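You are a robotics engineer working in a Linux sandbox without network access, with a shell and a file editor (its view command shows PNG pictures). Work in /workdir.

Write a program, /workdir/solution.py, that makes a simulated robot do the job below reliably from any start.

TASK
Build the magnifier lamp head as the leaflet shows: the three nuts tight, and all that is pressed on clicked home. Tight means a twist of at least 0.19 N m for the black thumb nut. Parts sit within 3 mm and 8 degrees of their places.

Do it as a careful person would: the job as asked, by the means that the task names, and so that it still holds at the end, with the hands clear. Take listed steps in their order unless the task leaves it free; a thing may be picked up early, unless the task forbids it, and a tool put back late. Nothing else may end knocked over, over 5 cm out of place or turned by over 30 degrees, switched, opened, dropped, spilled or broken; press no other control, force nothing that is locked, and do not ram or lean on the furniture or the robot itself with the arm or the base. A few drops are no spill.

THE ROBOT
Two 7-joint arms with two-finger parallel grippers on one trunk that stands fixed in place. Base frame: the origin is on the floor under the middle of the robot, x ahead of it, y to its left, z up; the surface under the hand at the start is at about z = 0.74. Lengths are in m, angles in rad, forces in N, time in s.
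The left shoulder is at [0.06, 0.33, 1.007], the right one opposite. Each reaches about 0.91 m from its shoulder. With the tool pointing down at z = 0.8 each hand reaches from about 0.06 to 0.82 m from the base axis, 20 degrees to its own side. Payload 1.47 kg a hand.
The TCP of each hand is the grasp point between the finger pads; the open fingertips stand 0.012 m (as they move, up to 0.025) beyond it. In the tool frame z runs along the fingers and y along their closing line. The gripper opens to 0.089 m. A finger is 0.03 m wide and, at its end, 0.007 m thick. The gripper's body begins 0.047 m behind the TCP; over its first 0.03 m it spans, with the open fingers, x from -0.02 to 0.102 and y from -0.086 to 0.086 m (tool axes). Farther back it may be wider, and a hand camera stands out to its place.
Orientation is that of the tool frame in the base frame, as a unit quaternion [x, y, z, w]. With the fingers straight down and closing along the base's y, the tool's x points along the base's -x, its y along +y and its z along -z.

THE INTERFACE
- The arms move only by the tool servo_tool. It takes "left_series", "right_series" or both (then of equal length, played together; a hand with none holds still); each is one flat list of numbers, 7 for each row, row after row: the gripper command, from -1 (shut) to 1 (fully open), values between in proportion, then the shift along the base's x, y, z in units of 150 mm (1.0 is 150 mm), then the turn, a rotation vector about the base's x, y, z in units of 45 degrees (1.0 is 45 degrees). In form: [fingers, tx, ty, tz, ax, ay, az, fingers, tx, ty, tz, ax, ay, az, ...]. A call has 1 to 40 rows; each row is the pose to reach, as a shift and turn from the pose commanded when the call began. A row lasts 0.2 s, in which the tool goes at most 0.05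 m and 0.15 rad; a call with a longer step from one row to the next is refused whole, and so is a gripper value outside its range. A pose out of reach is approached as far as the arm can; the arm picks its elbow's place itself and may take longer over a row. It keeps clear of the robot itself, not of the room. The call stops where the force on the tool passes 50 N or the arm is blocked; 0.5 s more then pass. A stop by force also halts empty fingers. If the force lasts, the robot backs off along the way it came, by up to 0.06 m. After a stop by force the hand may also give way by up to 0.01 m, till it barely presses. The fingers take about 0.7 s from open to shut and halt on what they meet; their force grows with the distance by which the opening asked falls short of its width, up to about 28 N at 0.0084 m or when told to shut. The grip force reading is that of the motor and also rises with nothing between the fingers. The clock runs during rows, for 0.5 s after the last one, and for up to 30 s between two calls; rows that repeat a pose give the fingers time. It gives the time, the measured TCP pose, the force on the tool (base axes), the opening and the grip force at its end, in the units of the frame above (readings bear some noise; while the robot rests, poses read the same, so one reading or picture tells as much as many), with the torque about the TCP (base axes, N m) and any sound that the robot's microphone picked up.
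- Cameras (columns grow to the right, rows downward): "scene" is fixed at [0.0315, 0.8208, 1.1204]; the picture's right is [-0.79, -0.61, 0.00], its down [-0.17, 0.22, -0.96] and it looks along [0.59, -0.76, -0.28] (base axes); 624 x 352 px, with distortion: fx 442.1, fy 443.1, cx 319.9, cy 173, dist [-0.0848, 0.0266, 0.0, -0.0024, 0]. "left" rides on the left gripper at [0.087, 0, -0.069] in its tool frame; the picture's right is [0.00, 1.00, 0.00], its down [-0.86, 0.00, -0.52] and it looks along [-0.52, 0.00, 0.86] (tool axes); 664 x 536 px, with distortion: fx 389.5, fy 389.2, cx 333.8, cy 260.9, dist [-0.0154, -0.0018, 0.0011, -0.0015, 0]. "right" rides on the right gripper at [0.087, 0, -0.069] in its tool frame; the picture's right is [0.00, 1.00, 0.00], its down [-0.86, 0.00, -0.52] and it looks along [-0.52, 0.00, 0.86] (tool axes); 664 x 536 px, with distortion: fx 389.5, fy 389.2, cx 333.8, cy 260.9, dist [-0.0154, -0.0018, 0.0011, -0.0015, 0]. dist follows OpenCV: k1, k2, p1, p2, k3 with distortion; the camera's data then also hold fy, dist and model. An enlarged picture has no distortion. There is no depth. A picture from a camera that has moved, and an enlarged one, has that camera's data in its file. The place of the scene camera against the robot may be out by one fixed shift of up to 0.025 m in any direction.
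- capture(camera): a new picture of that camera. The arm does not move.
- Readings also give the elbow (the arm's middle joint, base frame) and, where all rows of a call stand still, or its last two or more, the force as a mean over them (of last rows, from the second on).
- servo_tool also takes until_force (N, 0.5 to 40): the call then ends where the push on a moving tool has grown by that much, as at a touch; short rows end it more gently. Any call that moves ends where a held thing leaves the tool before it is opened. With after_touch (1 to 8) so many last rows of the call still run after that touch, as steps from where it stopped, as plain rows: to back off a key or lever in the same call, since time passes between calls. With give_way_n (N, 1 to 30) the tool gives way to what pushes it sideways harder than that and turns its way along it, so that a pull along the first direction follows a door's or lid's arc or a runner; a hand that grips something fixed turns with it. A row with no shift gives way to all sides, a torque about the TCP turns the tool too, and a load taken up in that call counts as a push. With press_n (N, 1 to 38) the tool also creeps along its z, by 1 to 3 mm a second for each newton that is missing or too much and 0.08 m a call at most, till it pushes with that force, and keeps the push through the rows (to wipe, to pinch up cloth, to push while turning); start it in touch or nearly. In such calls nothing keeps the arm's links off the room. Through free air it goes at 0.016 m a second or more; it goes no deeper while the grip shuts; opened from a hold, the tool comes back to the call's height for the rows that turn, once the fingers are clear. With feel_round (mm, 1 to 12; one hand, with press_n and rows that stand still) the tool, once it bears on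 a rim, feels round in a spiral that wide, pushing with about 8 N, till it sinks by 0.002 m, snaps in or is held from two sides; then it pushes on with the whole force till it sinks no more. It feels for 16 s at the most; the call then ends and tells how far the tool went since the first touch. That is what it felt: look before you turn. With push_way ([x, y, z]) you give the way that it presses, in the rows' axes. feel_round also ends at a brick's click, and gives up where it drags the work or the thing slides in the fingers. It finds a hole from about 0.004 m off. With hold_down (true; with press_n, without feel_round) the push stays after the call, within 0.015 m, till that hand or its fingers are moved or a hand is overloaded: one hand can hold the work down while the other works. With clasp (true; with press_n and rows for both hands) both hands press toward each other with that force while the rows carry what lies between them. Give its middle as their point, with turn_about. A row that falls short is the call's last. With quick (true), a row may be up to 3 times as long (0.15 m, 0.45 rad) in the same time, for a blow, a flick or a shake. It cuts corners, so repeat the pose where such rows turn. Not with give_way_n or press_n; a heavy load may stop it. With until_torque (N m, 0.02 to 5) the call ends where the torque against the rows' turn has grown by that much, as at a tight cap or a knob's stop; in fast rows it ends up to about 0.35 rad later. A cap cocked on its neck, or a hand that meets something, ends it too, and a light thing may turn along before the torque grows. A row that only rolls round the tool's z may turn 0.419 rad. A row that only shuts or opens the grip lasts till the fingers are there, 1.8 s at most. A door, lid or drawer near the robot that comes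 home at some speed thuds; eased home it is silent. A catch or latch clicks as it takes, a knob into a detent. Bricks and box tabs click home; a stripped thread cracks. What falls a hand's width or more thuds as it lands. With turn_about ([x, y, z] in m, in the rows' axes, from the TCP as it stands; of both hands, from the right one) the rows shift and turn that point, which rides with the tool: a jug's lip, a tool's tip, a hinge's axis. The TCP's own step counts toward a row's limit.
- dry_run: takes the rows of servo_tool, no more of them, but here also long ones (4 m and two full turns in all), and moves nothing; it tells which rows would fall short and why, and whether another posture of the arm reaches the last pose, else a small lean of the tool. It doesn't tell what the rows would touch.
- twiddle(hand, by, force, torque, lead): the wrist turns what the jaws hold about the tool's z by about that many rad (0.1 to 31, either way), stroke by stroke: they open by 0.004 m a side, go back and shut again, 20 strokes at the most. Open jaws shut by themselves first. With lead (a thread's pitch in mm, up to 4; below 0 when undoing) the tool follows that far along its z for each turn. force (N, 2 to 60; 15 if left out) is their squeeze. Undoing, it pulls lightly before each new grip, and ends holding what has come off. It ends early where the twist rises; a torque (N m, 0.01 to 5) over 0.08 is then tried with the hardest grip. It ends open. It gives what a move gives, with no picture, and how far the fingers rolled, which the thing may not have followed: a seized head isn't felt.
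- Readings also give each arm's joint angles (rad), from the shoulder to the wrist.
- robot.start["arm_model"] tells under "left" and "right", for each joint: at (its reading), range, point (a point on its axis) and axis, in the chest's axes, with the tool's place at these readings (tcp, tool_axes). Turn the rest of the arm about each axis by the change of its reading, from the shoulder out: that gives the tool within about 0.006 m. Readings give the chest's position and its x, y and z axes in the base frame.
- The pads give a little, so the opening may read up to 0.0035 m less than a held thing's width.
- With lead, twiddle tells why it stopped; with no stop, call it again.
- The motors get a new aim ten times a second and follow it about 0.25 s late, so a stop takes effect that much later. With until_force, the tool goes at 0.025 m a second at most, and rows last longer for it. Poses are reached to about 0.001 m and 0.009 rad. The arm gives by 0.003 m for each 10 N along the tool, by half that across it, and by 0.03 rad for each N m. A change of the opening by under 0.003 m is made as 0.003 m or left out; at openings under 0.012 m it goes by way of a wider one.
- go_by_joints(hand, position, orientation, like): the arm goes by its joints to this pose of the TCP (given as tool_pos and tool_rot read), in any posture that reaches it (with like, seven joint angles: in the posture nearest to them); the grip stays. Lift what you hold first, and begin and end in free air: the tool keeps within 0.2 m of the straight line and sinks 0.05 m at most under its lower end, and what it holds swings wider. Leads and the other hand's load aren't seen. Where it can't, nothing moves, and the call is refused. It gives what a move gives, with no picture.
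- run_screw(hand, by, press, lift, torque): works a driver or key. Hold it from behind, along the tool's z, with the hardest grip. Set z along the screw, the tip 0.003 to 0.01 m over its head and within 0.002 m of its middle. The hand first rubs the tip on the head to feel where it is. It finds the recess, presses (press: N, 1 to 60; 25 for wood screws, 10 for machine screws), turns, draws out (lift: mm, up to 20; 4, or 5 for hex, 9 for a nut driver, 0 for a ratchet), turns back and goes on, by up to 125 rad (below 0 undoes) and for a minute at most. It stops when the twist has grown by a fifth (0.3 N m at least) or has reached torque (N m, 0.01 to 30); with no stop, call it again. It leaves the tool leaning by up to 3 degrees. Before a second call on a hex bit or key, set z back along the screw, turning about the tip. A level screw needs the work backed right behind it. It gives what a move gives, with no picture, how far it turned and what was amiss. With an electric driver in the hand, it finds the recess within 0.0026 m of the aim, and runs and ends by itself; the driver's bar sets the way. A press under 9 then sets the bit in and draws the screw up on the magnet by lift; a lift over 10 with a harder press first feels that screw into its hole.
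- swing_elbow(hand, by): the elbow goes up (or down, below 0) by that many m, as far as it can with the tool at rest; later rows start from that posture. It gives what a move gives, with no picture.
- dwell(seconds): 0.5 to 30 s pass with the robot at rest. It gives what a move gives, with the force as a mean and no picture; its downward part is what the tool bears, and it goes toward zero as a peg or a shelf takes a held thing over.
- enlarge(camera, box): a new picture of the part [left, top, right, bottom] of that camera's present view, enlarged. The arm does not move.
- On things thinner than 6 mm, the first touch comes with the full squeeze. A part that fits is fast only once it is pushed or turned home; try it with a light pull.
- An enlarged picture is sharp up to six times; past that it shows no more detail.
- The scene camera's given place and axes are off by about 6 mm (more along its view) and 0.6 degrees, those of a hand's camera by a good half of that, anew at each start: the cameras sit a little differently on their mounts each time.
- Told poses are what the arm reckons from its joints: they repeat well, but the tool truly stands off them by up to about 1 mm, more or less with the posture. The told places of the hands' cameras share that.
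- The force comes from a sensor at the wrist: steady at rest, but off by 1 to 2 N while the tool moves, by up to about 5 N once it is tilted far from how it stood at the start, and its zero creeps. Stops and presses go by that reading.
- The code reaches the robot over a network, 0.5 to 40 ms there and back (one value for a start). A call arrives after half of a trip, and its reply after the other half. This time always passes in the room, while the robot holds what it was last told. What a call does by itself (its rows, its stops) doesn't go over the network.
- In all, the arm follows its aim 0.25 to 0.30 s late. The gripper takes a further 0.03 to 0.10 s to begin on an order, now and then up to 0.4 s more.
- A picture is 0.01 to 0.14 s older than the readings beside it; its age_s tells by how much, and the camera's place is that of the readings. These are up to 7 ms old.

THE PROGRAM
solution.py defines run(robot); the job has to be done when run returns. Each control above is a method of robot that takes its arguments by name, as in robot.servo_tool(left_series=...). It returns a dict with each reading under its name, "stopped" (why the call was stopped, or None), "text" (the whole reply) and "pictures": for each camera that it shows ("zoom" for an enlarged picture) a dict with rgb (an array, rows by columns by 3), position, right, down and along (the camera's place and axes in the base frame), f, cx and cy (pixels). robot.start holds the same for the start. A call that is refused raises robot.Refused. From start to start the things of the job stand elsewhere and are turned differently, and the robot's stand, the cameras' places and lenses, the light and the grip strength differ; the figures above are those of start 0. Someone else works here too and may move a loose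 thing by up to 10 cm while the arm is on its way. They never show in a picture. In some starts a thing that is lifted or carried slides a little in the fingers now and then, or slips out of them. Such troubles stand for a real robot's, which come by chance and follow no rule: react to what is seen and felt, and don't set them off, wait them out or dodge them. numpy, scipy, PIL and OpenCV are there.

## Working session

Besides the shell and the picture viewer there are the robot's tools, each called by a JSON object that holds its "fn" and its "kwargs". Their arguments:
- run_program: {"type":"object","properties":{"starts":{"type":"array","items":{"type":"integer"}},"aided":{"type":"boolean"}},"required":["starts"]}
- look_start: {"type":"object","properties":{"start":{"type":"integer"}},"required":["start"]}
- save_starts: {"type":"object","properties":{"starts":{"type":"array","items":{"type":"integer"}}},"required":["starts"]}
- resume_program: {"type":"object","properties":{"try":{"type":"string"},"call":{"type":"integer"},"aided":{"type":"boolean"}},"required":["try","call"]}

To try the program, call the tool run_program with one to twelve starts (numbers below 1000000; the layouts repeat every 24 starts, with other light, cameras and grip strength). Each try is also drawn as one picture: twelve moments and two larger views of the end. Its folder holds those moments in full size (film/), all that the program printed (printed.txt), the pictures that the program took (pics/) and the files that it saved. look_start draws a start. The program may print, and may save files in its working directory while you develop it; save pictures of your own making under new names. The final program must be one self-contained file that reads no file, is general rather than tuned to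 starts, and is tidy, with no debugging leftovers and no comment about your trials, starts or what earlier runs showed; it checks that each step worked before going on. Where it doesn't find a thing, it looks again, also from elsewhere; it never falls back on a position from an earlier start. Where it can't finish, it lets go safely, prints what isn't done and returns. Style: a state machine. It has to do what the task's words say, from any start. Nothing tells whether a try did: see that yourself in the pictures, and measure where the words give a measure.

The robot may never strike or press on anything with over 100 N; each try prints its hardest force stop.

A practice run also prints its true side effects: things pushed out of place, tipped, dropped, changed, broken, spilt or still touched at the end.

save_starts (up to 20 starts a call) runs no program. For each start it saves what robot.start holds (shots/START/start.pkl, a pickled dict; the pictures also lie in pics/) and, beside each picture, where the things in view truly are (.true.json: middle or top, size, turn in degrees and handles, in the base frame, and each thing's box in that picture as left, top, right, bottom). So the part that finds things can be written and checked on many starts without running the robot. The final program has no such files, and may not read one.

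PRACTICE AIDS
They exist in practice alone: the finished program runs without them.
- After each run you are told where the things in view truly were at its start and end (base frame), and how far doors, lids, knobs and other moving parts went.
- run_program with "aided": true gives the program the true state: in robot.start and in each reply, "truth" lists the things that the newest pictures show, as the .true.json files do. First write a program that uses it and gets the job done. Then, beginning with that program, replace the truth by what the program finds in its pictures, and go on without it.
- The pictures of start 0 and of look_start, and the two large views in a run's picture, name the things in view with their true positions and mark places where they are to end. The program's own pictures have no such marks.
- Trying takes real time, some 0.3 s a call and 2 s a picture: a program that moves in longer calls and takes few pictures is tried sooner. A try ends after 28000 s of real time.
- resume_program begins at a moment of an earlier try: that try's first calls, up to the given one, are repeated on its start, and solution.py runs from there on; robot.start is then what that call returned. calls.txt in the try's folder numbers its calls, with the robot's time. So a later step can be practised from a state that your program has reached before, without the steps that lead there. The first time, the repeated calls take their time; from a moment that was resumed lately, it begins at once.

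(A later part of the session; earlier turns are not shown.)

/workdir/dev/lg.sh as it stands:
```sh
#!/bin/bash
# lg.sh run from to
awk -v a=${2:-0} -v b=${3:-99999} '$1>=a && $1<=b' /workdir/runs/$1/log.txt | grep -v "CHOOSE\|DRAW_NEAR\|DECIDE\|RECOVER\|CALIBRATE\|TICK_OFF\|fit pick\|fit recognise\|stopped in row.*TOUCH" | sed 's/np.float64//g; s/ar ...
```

{"fn": "run_program", "kwargs": {"starts": [0,2,4,6], "aided": true}}

```text
start 0: the program ran to its end; ended at 359 s after 313 calls; force stops 0; side effects: none; picture: runs/028_start0/film.png
truly, at the start (base frame, m): cushion ring middle [0.712, -0.314, 0.754], turned -44.0 degrees; magnifier lens middle [0.526, -0.309, 0.757], turned 35.0 degrees; clamp ring middle [0.741, -0.133, 0.756], turned -90.0 degrees; black thumb nut middle [0.473, 0.191, 0.752], turned 92.0 degrees; black thumb nut middle [0.467, -0.019, 0.747], turned 45.0 degrees; black thumb nut middle [0.567, -0.191, 0.757], turned -98.0 degrees; yellow bulb unit middle [0.539, 0.197, 0.759], turned -90.0 degrees; yellow bulb unit middle [0.626, 0.469, 0.749], turned -40.0 degrees; yellow bulb unit middle [0.502, 0.287, 0.759], turned 111.0 degrees; purple bulb unit middle [0.489, 0.345, 0.759], turned -44.0 degrees; purple bulb unit middle [0.509, 0.425, 0.759], turned 92.0 degrees; purple bulb unit middle [0.552, 0.475, 0.749], turned -154.0 degrees; lamp driver middle [0.612, -0.116, 0.76], turned 119.0 degrees; red plug-in fuse middle [0.669, -0.23, 0.755], turned -161.0 degrees; neck hood middle [0.769, 0.137, 0.768], turned -90.0 degrees; dimmer knob middle [0.769, -0.021, 0.758], turned -90.0 degrees
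truly, at the end (base frame, m): cushion ring middle [0.712, -0.314, 0.754], turned -44.0 degrees; magnifier lens middle [0.526, -0.309, 0.757], turned 35.0 degrees; clamp ring middle [0.741, -0.133, 0.756], turned -90.0 degrees; black thumb nut middle [0.473, 0.191, 0.752], turned 92.0 degrees; black thumb nut middle [0.467, -0.019, 0.747], turned 45.0 degrees; black thumb nut middle [0.567, -0.191, 0.757], turned -98.0 degrees; yellow bulb unit middle [0.539, 0.197, 0.759], turned -90.0 degrees; yellow bulb unit middle [0.626, 0.469, 0.749], turned -40.0 degrees; yellow bulb unit middle [0.502, 0.287, 0.759], turned 111.0 degrees; purple bulb unit middle [0.489, 0.345, 0.759], turned -44.0 degrees; purple bulb unit middle [0.509, 0.425, 0.759], turned 92.0 degrees; purple bulb unit middle [0.552, 0.475, 0.749], turned -154.0 degrees; lamp driver middle [0.612, -0.116, 0.76], turned 119.0 degrees; red plug-in fuse middle [0.669, -0.23, 0.755], turned -160.0 degrees; neck hood middle [0.749, 0.058, 0.777], turned -90.0 degrees; dimmer knob middle [0.749, 0.058, 0.794], turned -91.0 degrees
open 0 slack 0
time 358.8 calls 313 views 42

start 2: the program ran to its end; ended at 194 s after 155 calls; force stops 0; side effects: none; picture: runs/028_start2/film.png
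truly, at the start (base frame, m): cushion ring middle [0.746, -0.273, 0.754], turned -90.0 degrees; magnifier lens middle [0.601, -0.279, 0.757], turned 58.0 degrees; clamp ring middle [0.741, -0.133, 0.756], turned -90.0 degrees; black thumb nut middle [0.471, -0.248, 0.752], turned -90.0 degrees; black thumb nut middle [0.531, -0.143, 0.757], turned -90.0 degrees; black thumb nut middle [0.502, -0.185, 0.757], turned -54.0 degrees; yellow bulb unit middle [0.567, 0.191, 0.759], turned -72.0 degrees; yellow bulb unit middle [0.495, 0.474, 0.749], turned 31.0 degrees; yellow bulb unit middle [0.468, 0.436, 0.749], turned 89.0 degrees; purple bulb unit middle [0.466, 0.089, 0.749], turned 167.0 degrees; purple bulb unit middle [0.537, 0.467, 0.749], turned 92.0 degrees; purple bulb unit middle [0.521, 0.388, 0.759], turned 19.0 degrees; lamp driver middle [0.828, -0.268, 0.756], turned 121.0 degrees; red plug-in fuse middle [0.498, -0.301, 0.755], turned 154.0 degrees; neck hood middle [0.769, 0.137, 0.768], turned -90.0 degrees; dimmer knob middle [0.769, -0.021, 0.758], turned -90.0 degrees
truly, at the end (base frame, m): cushion ring middle [0.746, -0.273, 0.754], turned -90.0 degrees; clamp ring middle [0.741, -0.133, 0.756], turned -90.0 degrees; black thumb nut middle [0.471, -0.248, 0.752], turned -90.0 degrees; black thumb nut middle [0.531, -0.143, 0.757], turned -90.0 degrees; black thumb nut middle [0.502, -0.185, 0.757], turned -54.0 degrees; yellow bulb unit middle [0.567, 0.191, 0.759], turned -72.0 degrees; yellow bulb unit middle [0.495, 0.474, 0.749], turned 31.0 degrees; yellow bulb unit middle [0.468, 0.436, 0.749], turned 89.0 degrees; purple bulb unit middle [0.466, 0.089, 0.749], turned 167.0 degrees; purple bulb unit middle [0.537, 0.467, 0.749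], turned 92.0 degrees; purple bulb unit middle [0.521, 0.388, 0.759], turned 19.0 degrees; lamp driver middle [0.828, -0.268, 0.756], turned 121.0 degrees; red plug-in fuse middle [0.498, -0.301, 0.755], turned 154.0 degrees; neck hood middle [0.769, 0.137, 0.768], turned -90.0 degrees; dimmer knob middle [0.769, -0.021, 0.758], turned -90.0 degrees; diffuser ring middle [0.606, 0.057, 0.782], turned 146.0 degrees
open 0 slack 0
time 193.8 calls 155 views 34

start 4: the program ran to its end; ended at 302 s after 241 calls; force stops 0; side effects: none; picture: runs/028_start4/film.png
truly, at the start (base frame, m): cushion ring middle [0.74, -0.235, 0.754], turned 90.0 degrees; magnifier lens middle [0.621, -0.223, 0.757], turned -90.0 degrees; clamp ring middle [0.741, -0.083, 0.756], turned -90.0 degrees; black thumb nut middle [0.561, -0.04, 0.757], turned -86.0 degrees; black thumb nut middle [0.569, -0.305, 0.749], turned 17.0 degrees; black thumb nut middle [0.606, -0.126, 0.757], turned -21.0 degrees; yellow bulb unit middle [0.539, 0.247, 0.759], turned -90.0 degrees; yellow bulb unit middle [0.647, 0.504, 0.759], turned -136.0 degrees; yellow bulb unit middle [0.488, 0.237, 0.759], turned 155.0 degrees; purple bulb unit middle [0.473, 0.334, 0.749], turned 47.0 degrees; purple bulb unit middle [0.496, 0.463, 0.759], turned -162.0 degrees; purple bulb unit middle [0.489, 0.375, 0.759], turned -97.0 degrees; lamp driver middle [0.466, -0.096, 0.75], turned 80.0 degrees; red plug-in fuse middle [0.537, -0.099, 0.755], turned -1.0 degrees; neck hood middle [0.769, 0.187, 0.768], turned -90.0 degrees; dimmer knob middle [0.474, 0.099, 0.752], turned -12.0 degrees
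truly, at the end (base frame, m): cushion ring middle [0.74, -0.235, 0.754], turned 90.0 degrees; magnifier lens middle [0.621, -0.223, 0.757], turned -90.0 degrees; clamp ring middle [0.741, -0.083, 0.756], turned -90.0 degrees; black thumb nut middle [0.561, -0.04, 0.757], turned -86.0 degrees; black thumb nut middle [0.569, -0.305, 0.749], turned 17.0 degrees; black thumb nut middle [0.606, -0.126, 0.757], turned -21.0 degrees; yellow bulb unit middle [0.539, 0.247, 0.759], turned -90.0 degrees; yellow bulb unit middle [0.647, 0.504, 0.759], turned -136.0 degrees; yellow bulb unit middle [0.488, 0.237, 0.759], turned 155.0 degrees; purple bulb unit middle [0.473, 0.334, 0.749], turned 47.0 degrees; purple bulb unit middle [0.496, 0.463, 0.759], turned -162.0 degrees; purple bulb unit middle [0.489, 0.375, 0.759], turned -97.0 degrees; lamp driver middle [0.466, -0.096, 0.75], turned 80.0 degrees; red plug-in fuse middle [0.537, -0.099, 0.755], turned -1.0 degrees; neck hood middle [0.749, 0.107, 0.777], turned -90.0 degrees; dimmer knob middle [0.749, 0.107, 0.794], turned 31.0 degrees
open 0 slack 0
time 302.1 calls 241 views 46

start 6: the program ran to its end; ended at 205 s after 161 calls; force stops 0; side effects: none; picture: runs/028_start6/film.png
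truly, at the start (base frame, m): cushion ring middle [0.746, -0.323, 0.754], turned -90.0 degrees; magnifier lens middle [0.621, -0.323, 0.757], turned -90.0 degrees; clamp ring middle [0.741, -0.183, 0.756], turned -90.0 degrees; black thumb nut middle [0.475, -0.174, 0.749], turned 50.0 degrees; black thumb nut middle [0.603, -0.193, 0.757], turned -157.0 degrees; black thumb nut middle [0.541, -0.355, 0.757], turned 42.0 degrees; yellow bulb unit middle [0.539, 0.147, 0.759], turned -90.0 degrees; yellow bulb unit middle [0.467, 0.398, 0.749], turned 169.0 degrees; yellow bulb unit middle [0.498, 0.25, 0.759], turned -108.0 degrees; purple bulb unit middle [0.473, -0.125, 0.749], turned 92.0 degrees; purple bulb unit middle [0.466, 0.353, 0.749], turned -88.0 degrees; purple bulb unit middle [0.558, 0.398, 0.759], turned 131.0 degrees; lamp driver middle [0.469, 0.104, 0.75], turned 2.0 degrees; red plug-in fuse middle [0.569, -0.251, 0.755], turned 119.0 degrees; neck hood middle [0.769, 0.087, 0.768], turned -90.0 degrees; dimmer knob middle [0.769, -0.071, 0.758], turned -90.0 degrees
truly, at the end (base frame, m): cushion ring middle [0.746, -0.323, 0.754], turned -90.0 degrees; clamp ring middle [0.741, -0.183, 0.756], turned -90.0 degrees; black thumb nut middle [0.475, -0.174, 0.749], turned 50.0 degrees; black thumb nut middle [0.603, -0.193, 0.757], turned -157.0 degrees; black thumb nut middle [0.541, -0.355, 0.757], turned 42.0 degrees; yellow bulb unit middle [0.539, 0.147, 0.759], turned -90.0 degrees; yellow bulb unit middle [0.467, 0.398, 0.749], turned 169.0 degrees; yellow bulb unit middle [0.498, 0.25, 0.759], turned -108.0 degrees; purple bulb unit middle [0.473, -0.125, 0.749], turned 92.0 degrees; purple bulb unit middle [0.466, 0.353, 0.749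], turned -88.0 degrees; purple bulb unit middle [0.558, 0.398, 0.759], turned 131.0 degrees; lamp driver middle [0.469, 0.104, 0.75], turned 2.0 degrees; red plug-in fuse middle [0.569, -0.251, 0.755], turned 119.0 degrees; neck hood middle [0.769, 0.087, 0.768], turned -90.0 degrees; dimmer knob middle [0.769, -0.071, 0.758], turned -90.0 degrees; diffuser ring middle [0.606, 0.007, 0.782], turned -120.0 degrees
open 0 slack 0
time 205.5 calls 161 views 34
```

```bash
cd /workdir; for s in 0 4; do echo == $s; grep "pushed\|TROUBLE\|touch 3\|JOINTS\|snap\|DONE\|fit refit" runs/028_start$s/log.txt | cut -c1-150 | sed 's/  */ /g'; done; for s in 2 6; do echo == $s; dev/lg.sh 028_start$s 125 300 170 | grep -v "dry\|stock\|INSPECT"; done
```

```text
== 0
 149.4 fit refit [30] 230/291 moved [-0. -0.9 0.1] [-0. 0. 0.] at [606. 57.1 750.1]
 154.3 fit refit [32] 1/1 moved [ 0.6 -0.2 -0.1] [0. 0. 0.] at [606.5 56.9 750. ]
 154.3 fit refit [32] 1/1 moved [ 0.6 -0.2 -0.1] [0. 0. 0.] at [606.5 56.9 750. ]
 162.8 touch 3 [744.9 56.8 799.4] [0.5 0. 1.2] height 13.4
 165.1 touch 3 [744.9 56.7 799.4] [0.7 0.1 1.1] height 13.4
 170.1 pushed (9, 17) [744.7 56.5 799.2] [0.3 0.2 4.1] False height 13.2
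 176.6 touch 3 [745.5 56.4 799.4] [-0.3 0.3 0.6] height 13.4
 178.6 touch 3 [745.6 56.4 799.4] [-0.3 0.3 0.9] height 13.4
 183.6 pushed (9, 17) [745.4 56.6 799.3] [-0.6 0.1 4.6] False height 13.3
 194.0 touch 3 [743.4 55.4 799.5] [0.9 0.4 1.2] height 13.5
 196.3 touch 3 [743.6 55.3 799.5] [0.3 0. 1. ] height 13.5
 201.2 pushed (9, 17) [743.9 55.4 799.2] [-1. 0.7 4.8] False height 13.2
 209.9 touch 3 [744.6 56.8 799.4] [-1.8 -1.7 1.2] height 13.4
 212.2 touch 3 [744.6 56.9 799.4] [-1.8 -1.8 1. ] height 13.4
 217.2 pushed (9, 17) [744.2 57.2 799.2] [-0.4 -1.4 4.5] False height 13.2
 225.8 touch 3 [744.4 54.3 799.2] [-1.1 3.5 2.6] height 13.2
 228.1 touch 3 [744.4 54.1 799.3] [-0.9 3.7 2.3] height 13.3
 233.0 pushed (9, 17) [743.8 54.4 799.4] [0.3 0.8 3.7] False height 13.4
 240.1 touch 3 [743.3 56.5 799.3] [ 1.8 -2.4 1. ] height 13.2
 242.2 touch 3 [743.4 56.6 799.3] [ 1.5 -2.6 1.2] height 13.2
 247.2 pushed (9, 17) [744.1 56.8 799.1] [-0.7 -0.6 5.1] False height 13.0
 263.8 touch 3 [745.8 55.1 799.3] [-4.6 0.1 2.3] height 13.3
 266.1 touch 3 [745.8 55.1 799.3] [-4.7 0. 2.3] height 13.3
 271.1 pushed (9, 17) [745.2 55.6 799. ] [ 0.2 -0.6 3.9] False height 13.0
 279.9 touch 3 [745. 58. 799.2] [ 0.4 -2.9 1.5] height 13.1
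 282.2 touch 3 [745.2 58.2 799.1] [ 0.4 -2.9 1.5] height 13.0
 287.1 pushed (9, 17) [745.6 58.1 799. ] [-1.4 -0.8 5.1] False height 12.9
 288.5 #253 l {'press_n': 31} [744.5 58.1 797.1] F [-0.2, -1.8, 28.3] Tz 0.02 gap 0.0488 heard: snap
 292.1 pushed (24, 31) [744.8 58. 797.2] [-1.9 -0.6 7.6] True height 11.3
 297.6 DONE neck hood [749.4 57.3 776.9] TRUE [749. 58. 777.] T0 y-90.0
 330.9 fit refit [38] 179/239 moved [0.2 0.1 0.7] [-0. -0. 0.2] at [606.2 57.2 750.8]
 334.6 fit refit [40] 32/39 moved [-0.2 0.4 0.2] [ 0. -0. -0.1] at [606. 57.5 751. ]
 339.6 touch 3 [741.8 55.6 826.3] [ 0. -0.2 0.8] height 41.4
 344.6 pushed (9, 17) [741.2 55.7 819.8] [-0.6 -0.4 4. ] False height 34.9
 346.0 #303 l {'press_n': 31} [739.3 55.7 813.4] F [2.1, -2.1, 25.0] Tz -0.01 gap 0.0211 heard: snap
 349.6 pushed (24, 31) [740.1 55.6 813.6] [-1.8 0. 6.4] True height 28.8
 353.1 DONE dimmer knob [749.4 58.1 795.7] TRUE [749. 58. 794.] T0 y-91.0
== 4
 150.0 fit refit [30] 266/292 moved [0.9 0.3 0.4] [-0. 0. -0.7] at [606.3 106.8 750.4]
 154.3 fit refit [32] 1/1 moved [ 0.2 0.1 -0. ] [-0. 0. -0.] at [606.5 106.9 750.4]
 154.3 fit refit [32] 1/1 moved [ 0.2 0.1 -0. ] [-0. 0. -0.] at [606.5 106.9 750.4]
 162.0 touch 3 [744.8 107.4 795.1] [ 0.3 -0.4 -0.5] height 9.4
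 167.0 pushed (9, 17) [744.8 107.7 795. ] [ 0. -0.3 3.8] False height 9.3
 168.4 #127 l {'press_n': 31} [743.6 107.9 792.6] F [3.2, -1.4, 26.8] Tz 0.05 gap 0.0487 heard: snap
 172.1 pushed (24, 31) [743.9 107.8 792.6] [0.1 0.1 6.8] True height 7.1
 175.7 DONE neck hood [749.7 107.4 777.2] TRUE [749. 107. 777.] T0 y-90.0
 262.1 fit refit [42] 264/309 moved [0.1 0.1 0.1] [-0. 0. -0.] at [606.4 106.9 750.5]
 266.7 fit refit [44] 66/68 moved [ 0.1 -0.5 0.1] [-0. -0. 0.] at [606.5 106.4 750.6]
 280.8 touch 3 [749.7 106.9 824.5] [ 0.3 -0.2 -0.2] height 42.9
 283.1 touch 3 [749.3 107.1 824. ] [ 0.3 -0.2 -0.3] height 42.4
 285.4 touch 3 [749.2 107.2 823.5] [ 0.2 -0.4 -0.4] height 41.9
 290.4 pushed (9, 17) [748.6 107.2 818.4] [-0.1 -0.2 4.2] False height 36.8
 290.4 #232 l {'press_n': 24} [748. 107.8 817.1] F [-0.2, 0.5, 19.4] Tz 0.05 gap 0.0216 heard: snap
 294.1 pushed (24, 31) [748.4 107.6 817.1] [-0.1 0.2 5. ] True height 35.5
 297.7 DONE dimmer knob [749.9 107.1 795.3] TRUE [749. 107. 794.] T0 y31.0
== 2
 138.9 ALIGN diffuser ring #110 l tw 77/79 e 1.23
 142.1 fit refit [30] 181/198 moved [-0.9 -0.6 0.1] [-0. -0. -0.3] at [606.5 57.3 750.1]
 146.0 fit see_hold [31] 46/48 moved [0.4 0.1 0.6] [ 0.8 -0.4 -0. ] at [606.4 57.2 795.8]
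 146.0 fit refit [32] 122/124 moved [0. 0.2 0.1] [-0. -0. 0.1] at [606.5 57.5 750.2]
 146.0 INSERT diffuser ring #118 l tw 88/86 e 1.26
 160.3 touch 3 [539.6 95.4 808.7] [-0.8 0.7 0.5] height 23.1
 161.3 PRESS_WITH_BOTH diffuser ring #133 l tw 88/86 e 1.25
 174.7 #141 l {'press_n': 4} [606.1 149.6 806.3] F [-0.6, -0.2, 0.4] Tz 0.0 gap 0.0 
 174.7 #141 r {'press_n': 4} [607.1 -34.6 806.3] F [-0.5, -0.3, 0.3] Tz 0.01 gap 0.0 
 176.1 #142 l {'press_n': 9} [606.4 149.7 805.6] F [-4.8, 1.8, 9.5] Tz -0.01 gap 0.0 
 176.1 #142 r {'press_n': 9} [607.5 -34.6 805.8] F [-5.4, -3.6, 10.5] Tz 0.02 gap 0.0 
 177.4 #143 l {'press_n': 14} [606. 149.6 804.9] F [-7.3, 2.8, 13.6] Tz -0.01 gap 0.0 heard: snap
 177.4 #143 r {'press_n': 14} [606.9 -34.8 805.2] F [-7.0, -4.4, 13.9] Tz 0.02 gap 0.0 heard: snap
 186.6 DONE diffuser ring [606.5 57.5 781.7] TRUE none
 186.6 FINISH #153 l tw 23/18 e 1.25
== 6
 146.6 ALIGN diffuser ring #113 l tw 26/29 e 1.23
 149.4 fit refit [30] 178/199 moved [ 0.6 -0.1 0. ] [-0. -0. -0.1] at [606.6 6.6 750. ]
 153.4 fit see_hold [31] 49/52 moved [-0.1 0.1 1.2] [ 0.8 -0.1 -0. ] at [607.4 6.9 794.3]
 153.4 fit refit [32] 97/101 moved [0.3 0.4 0.3] [-0. 0. 0.1] at [606.9 7. 750.3]
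 153.4 INSERT diffuser ring #121 l tw 25/24 e 1.22
 169.8 touch 3 [607.4 84.4 809.2] [-0.1 0. 0.1] height 23.4
 170.8 PRESS_WITH_BOTH diffuser ring #138 l tw 24/23 e 1.22
 185.5 #146 l {'press_n': 4} [607.2 99.1 806.7] F [0.5, 0.2, 1.0] Tz 0.0 gap 0.0 
 185.5 #146 r {'press_n': 4} [606.5 -84.3 806.2] F [-0.3, -0.1, -0.1] Tz -0.01 gap 0.0 
 186.8 #147 l {'press_n': 9} [607.3 99.1 806.3] F [-2.6, 2.2, 9.3] Tz 0.0 gap 0.0 
 186.8 #147 r {'press_n': 9} [606.9 -84.4 805.6] F [-2.8, -1.7, 9.2] Tz 0.03 gap 0.0 
 188.2 #148 l {'press_n': 14} [607.3 99.2 806.2] F [-5.0, 3.1, 14.1] Tz 0.0 gap 0.0 
 188.2 #148 r {'press_n': 14} [606.9 -84.3 805.4] F [-5.0, -2.8, 13.9] Tz 0.04 gap 0.0 
 189.6 #149 l {'press_n': 19} [606.9 99.1 805.4] F [-9.2, 4.4, 19.8] Tz 0.02 gap 0.0 heard: snap
 189.6 #149 r {'press_n': 19} [606.7 -84. 804.5] F [-9.1, -5.4, 19.8] Tz 0.01 gap 0.0 heard: snap
 198.9 DONE diffuser ring [606.9 7. 781.8] TRUE none
 198.9 FINISH #159 l tw 23/23 e 1.24
```

```bash
cd /workdir && wc -l src/* && cat src/b_parts.py && cat dev/build.sh
```

```text
   258 src/a_geometry.py
   239 src/b_parts.py
   388 src/c_vision.py
   327 src/d_arm.py
   208 src/e_bench.py
   255 src/f_plans.py
   573 src/g_job.py
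  2248 total


# ---------------------------------------------------------------------------------------------
# The parts, in mm.  Each stands on its own origin; the housing's neck points along its x.
# ---------------------------------------------------------------------------------------------

STUDS = [60 * heading(angle * DEG)[:2] for angle in (0, 120, 240)]
SOCKETS = [84 * heading(angle * DEG)[:2] for angle in (30, 150, 270, 330, 90, 210)]
DRIVER_BAY, FUSE_BAY, HOOD_SEAT = (131.3, 0), (163.2, 0), (143.4, 0)

HOUSING = Shape(
    [Tube(38.8, 101.1, 0, 8), Tube(97.8, 101.1, 0, 27.9), Tube(46.6, 49, 0, 19.8),
     Block((98, -29, 0), (183, 29, 7.8)), Block((183, -14, 0), (207, 14, 20)),
     *walls(DRIVER_BAY, 13.5, 16.5, 2.4, 14), *walls(FUSE_BAY, 5.4, 9.4, 2.4, 14),
     *(Tube(0, 2.3, 0, 17, (x, y)) for x in (112.1, 174.7) for y in (-18.4, 18.4)),
     *(Tube(9.4, 11.9, 0, 14.5, at) for at in SOCKETS),
     *(Tube(0, 5.9, 0, 28.6, at) for at in STUDS), *(Tube(0, 3, 0, 46, at) for at in STUDS)],
    [circle(101.1, 27.9, count=90), circle(97.8, 27.9, count=90), circle(97.8, 8, count=45),
     circle(38.8, 7.8, count=30), circle(49, 19.9, count=30),
     *(circle(r, z, at, count) for at in SOCKETS
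       for r, z, count in ((11.9, 14.5, 12), (11.9, 8, 16), (9.4, 8, 16), (3.1, 8.1, 10))),
     *(segment((102, y, 7), (183, y, 7), 14) for y in (-28.9, 28.9)),
     *(rectangle(x + wall, y + wall, z, at, 6) for wall, z in ((0, 8), (2.4, 8), (2.4, 14))
       for x, y, at in ((13.5, 16.5, DRIVER_BAY), (5.4, 9.4, FUSE_BAY)))])
HOODED_HOUSING = Shape(HOUSING.solids, [HOUSING.edges, rectangle(37.4, 24.5, 34.6, HOOD_SEAT, 16)])


@dataclass(frozen=True)
class Paint:
    """A colour: hue and its spread in degrees, and ranges of saturation and of brightness.

    A brightness of 1 is that of the picture as a whole.
    """
    hue: float = 0.0
    spread: float = 181.0
    saturation: tuple = (0.0, 1.0)
    brightness: tuple = (0.0, np.inf)


BLACK = Paint(saturation=(0, 0.3), brightness=(0, 0.6))
PALE = Paint(saturation=(0, 0.25), brightness=(0.7, np.inf))
MAT_BLUE = Paint(213, 20, (0.25, 1))
MAT_RGB = np.array([76.0, 96.0, 121.0])


@dataclass
class Hold:
    """Where two fingers can take a part: between contacts that lie a width apart along an axis."""
    axis: np.ndarray
    width: float
    contacts: np.ndarray


@dataclass(frozen=True)
class Round:
    """The body of a part that is taken across its diameter or by its ends."""
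    radius: float
    bottom: float
    top: float

    def holds(self, up):
        line = np.linspace(self.bottom, self.top, 12)[:, None] * UP * MM
        spins = np.arange(12) * 15 * DEG if up[2] > 0.99 else [azimuth(up) + np.pi / 2]
        end = circle(0.4 * self.radius, self.top / 2, count=12)[:, :3]
        return [*(Hold(heading(spin), 2 * self.radius * MM, line) for spin in spins),
                Hold(UP, self.top * MM, end)]

    def reach(self, corner):
        """The middle between the fingers when the tool's x points along the part's x."""
        return 2 * self.radius * MM, np.array([corner[0], 0, corner[1]]) * MM


@dataclass(frozen=True)
class Box:
    """The body of a part that is taken by two opposite faces."""
    size: tuple

    def holds(self, up):
        size = np.multiply(self.size, MM)
        grid = np.array(list(itertools.product(np.linspace(-0.4, 0.4, 5), repeat=3))) * size
        return [Hold(axis, size[i], grid[grid[:, i] == 0] + UP * size / 2)
                for i, axis in enumerate(np.eye(3))]

    def reach(self, corner):
        return self.size[1] * MM, np.array([corner[0], 0, corner[1]]) * MM


@dataclass(frozen=True)
class Ring:
    """The wall of a part that is pinched: the pads touch it as if it were this thick."""
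    radius: float
    thickness: float
    bottom: float
    top: float

    def holds(self, up):
        patch = np.array([(self.radius, y, z) for y in (-12, 0, 12)
                          for z in np.linspace(self.bottom, self.top, 6)]) * MM
        return [Hold(heading(spin), self.thickness * MM, level(yaw=spin) @ patch)
                for spin in np.arange(24) * 15 * DEG]

    def reach(self, corner):
        return self.thickness * MM, np.array([corner[0], self.radius, corner[1]]) * MM


class Fixing(enum.Enum):
    LAID = enum.auto()
    SCREWED = enum.auto()
    PRESSED = enum.auto()
    PRESSED_BY_BOTH = enum.auto()


@dataclass(frozen=True, eq=False)
class Kind:
    """A kind of part.

    symmetry: how many turns about its z look and fit alike; 0 for a round part.
    grips: ways to hold it while it is put in, as the tool's pitch in degrees and the x and z
    of the fingertips' low corner on the part.
    straddle: the opening of the fingers while they press on its top.
    """
    name: str
    shape: Shape
    paint: Paint
    body: object
    symmetry: int
    grips: tuple
    fixing: Fixing
    straddle: float = 0.0
    letting_go: float = 6 * MM

    @property
    def small(self):
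        return self.shape.radius < 0.03

    @property
    def tilt_allowed(self):
        return (8 if self.small else 3) * DEG


def bulb(name, paint):
    shape = Shape([Tube(0, 9, 0, 18.1)], [circle(6, 18.1, count=24)],
                  lathed((7.8, 0), (9, 1.2), (9, 17.05), (7.95, 18.1), (3, 18.5)))
    grips = (0, -10.5, 9), (0, -21.5, 9), (10, -21, 8), (20, -15, 8)
    return Kind(name, shape, paint, Round(9, 1.2, 17.5), 0, grips, Fixing.PRESSED)


CUSHION = Kind(
    "cushion ring",
    Shape([Tube(39.4, 45.1, 0, 9)], [circle(39.4, 9), circle(39.4, 0)],
          lathed((43.8, 0), (45.08, 1.3), (45.08, 8), (44.1, 9))),
    BLACK, Ring(40.5, 7.6, 0, 9), 0, ((0, -16, 4),), Fixing.LAID)
LENS = Kind(
    "magnifier lens",
    Shape([Tube(40.3, 45.07, 0, 15), Tube(0, 45, 0, 4)], [circle(40.3, 15), circle(45.07, 15)],
          lathed((45.07, 1.5), (45.07, 15))),
    PALE, Ring(41, 6.7, 4, 15), 0, ((0, -16, 8),), Fixing.LAID)
CLAMP = Kind(
    "clamp ring",
    Shape([Tube(40.35, 44.05, 0, 12.5), Tube(40.35, 48.8, 0, 2.4),
           *(Tube(3.55, 9.35, 0, 2.4, at) for at in STUDS)],
          [circle(40.35, 12.5), circle(44.05, 12.5), circle(40.35, 0),
           *(circle(3.55, 2.4, at, 16) for at in STUDS),
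           *(circle(9.35, 2.4, at, 12, (angle - 80, angle + 80))
             for at, angle in zip(STUDS, (0, 120, 240)))]),
    Paint(178, 16, (0.35, 1)), Ring(40.6, 5.6, 2.4, 12.5), 3, ((0, -16, 5),), Fixing.LAID)
NUT = Kind(
    "thumb nut",
    Shape([Tube(0, 12.33, 4.1, 14), Tube(0, 7.33, 0, 4.2)],
          [circle(3.23, 14, count=12), circle(7.33, 0, count=16), circle(12.33, 14, count=24),
           circle(12.33, 4.1, count=24)],
          lathed((7.33, 0), (12.33, 4.1), (12.33, 14))),
    BLACK, Round(12.2, 4.1, 14), 0, ((0, -16, 7),), Fixing.SCREWED)
YELLOW_BULB = bulb("yellow bulb unit", Paint(49, 11, (0.35, 1)))
PURPLE_BULB = bulb("purple bulb unit", Paint(265, 22, (0.2, 1)))
FUSE = Kind(
    "fuse",
    Shape([Block((-5.05, -9, 0), (5.05, 9, 19))],
          [circle(1.5, 19, (0, y), 10) for y in (-5, 5)], rounded_box(10.1, 18, 19, 1.2)),
    Paint(-6, 17, (0.3, 1)), Box((10.1, 18, 19)), 2,
    ((0, -16, 10), (15, -9, 9.5), (25, -8, 9), (35, -7, 8.5)), Fixing.PRESSED)
DRIVER = Kind(
    "lamp driver",
    Shape([Block((-13.05, -16, 0), (13.05, 16, 21.2))],
          [segment((-8, y + side, 21.2), (8, y + side, 21.2), 4)
           for y in (-9, -3, 3, 9) for side in (-1.1, 1.1)], rounded_box(26.1, 32, 21.2, 1.4)),
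    Paint(123, 27, (0.22, 1)), Box((26.1, 32, 21.2)), 2,
    ((0, -16, 11), (15, -11, 9), (25, -10, 8.5)), Fixing.PRESSED)
HOOD = Kind(
    "neck hood",
    Shape([Block((-37.4, -24.5, 0), (37.4, 24.5, 26)), Tube(0, 2.4, 0, 36.4)],
          [rectangle(37.4, 24.5, 26, count=12), rectangle(37.4, 24.5, 0, count=8)]),
    PALE, Box((74.8, 49, 26)), 2, ((0, -16, 12), (15, -14, 9), (25, -12, 7), (35, -10, 6)),
    Fixing.PRESSED, straddle=18 * MM)
KNOB = Kind(
    "dimmer knob",
    Shape([Tube(0, 9, 0, 15.4), Tube(0, 10.64, 0, 13.8)],
          [circle(9, 15.4, count=12), circle(10.64, 13.8, count=24), circle(2.6, 0, count=16)],
          lathed((10.9, 0), (10.64, 13.8), (9, 15.4))),
    Paint(22, 8, (0.6, 1)), Round(10.7, 0.5, 14), 0,
    ((0, -16, 5), (15, -9, 3), (25, -7, 2.5), (35, -6, 2)), Fixing.PRESSED)
DIFFUSER = Kind(
    "diffuser ring",
    Shape([Tube(76, 79, 6, 19), Tube(76, 105, 6, 9), Tube(102, 105, 0, 9)],
          [circle(76, 19, count=72), circle(76, 6, count=72)],
          lathed((105, 0), (105, 7.8), (104, 9))),
    PALE, Ring(76.8, 4.2, 9, 19), 0, ((0, -16, 11.5),), Fixing.PRESSED_BY_BOTH)


@dataclass(frozen=True, eq=False)
class Seat:
    """A part's place in the housing.

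    Its foot first meets something at the height mouth, has surely gone in below the height
    entered, and ends at the height home.
    """
    kind: Kind
    at: tuple
    mouth: float
    entered: float
    home: float

    @property
    def clear_at(self):
        """The height down to which the fingers have to be able to bring it."""
        return self.home if self.kind.fixing is Fixing.PRESSED else self.entered

    def pose(self, height=None):
        return Pose(np.array([*self.at, self.home if height is None else height]) * MM)


LEAFLET = [Seat(CUSHION, (0, 0), 19.8, 18, 8), Seat(LENS, (0, 0), 19.8, 18.6, 17),
           Seat(CLAMP, (0, 0), 46, 36, 32), *(Seat(NUT, at, 46, 43, 34.8) for at in STUDS),
           *(Seat(YELLOW_BULB, at, 16, 14.7, 8) for at in SOCKETS[:3]),
           *(Seat(PURPLE_BULB, at, 16, 14.7, 8) for at in SOCKETS[3:]),
           Seat(FUSE, FUSE_BAY, 14, 11.5, 8), Seat(DRIVER, DRIVER_BAY, 14, 11.5, 8),
           Seat(HOOD, HOOD_SEAT, 30, 13, 8.6), Seat(KNOB, HOOD_SEAT, 44.4, 42, 37),
           Seat(DIFFUSER, (0, 0), 28, 26, 22)]
KINDS = list(dict.fromkeys(seat.kind for seat in LEAFLET))
#!/bin/bash
# usage: build.sh [final] | build.sh "STEPS" LIMIT VERBOSE [extra patch file]
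cd /workdir
if [ "$1" = final ]; then cat src/[a-z]_*.py > solution.py; else
(cat src/[a-z]_*.py; echo; echo "STEPS=${1:-None}; LIMIT=${2:-4000}; VERBOSE=${3:-0}"; cat dev/hooks.py $4) > solution.py; fi
python3 -c "import ast;ast.parse(open('solution.py').read())" && (python3 -m pyflakes solution.py 2>/dev/null | head); wc -l solution.py
```

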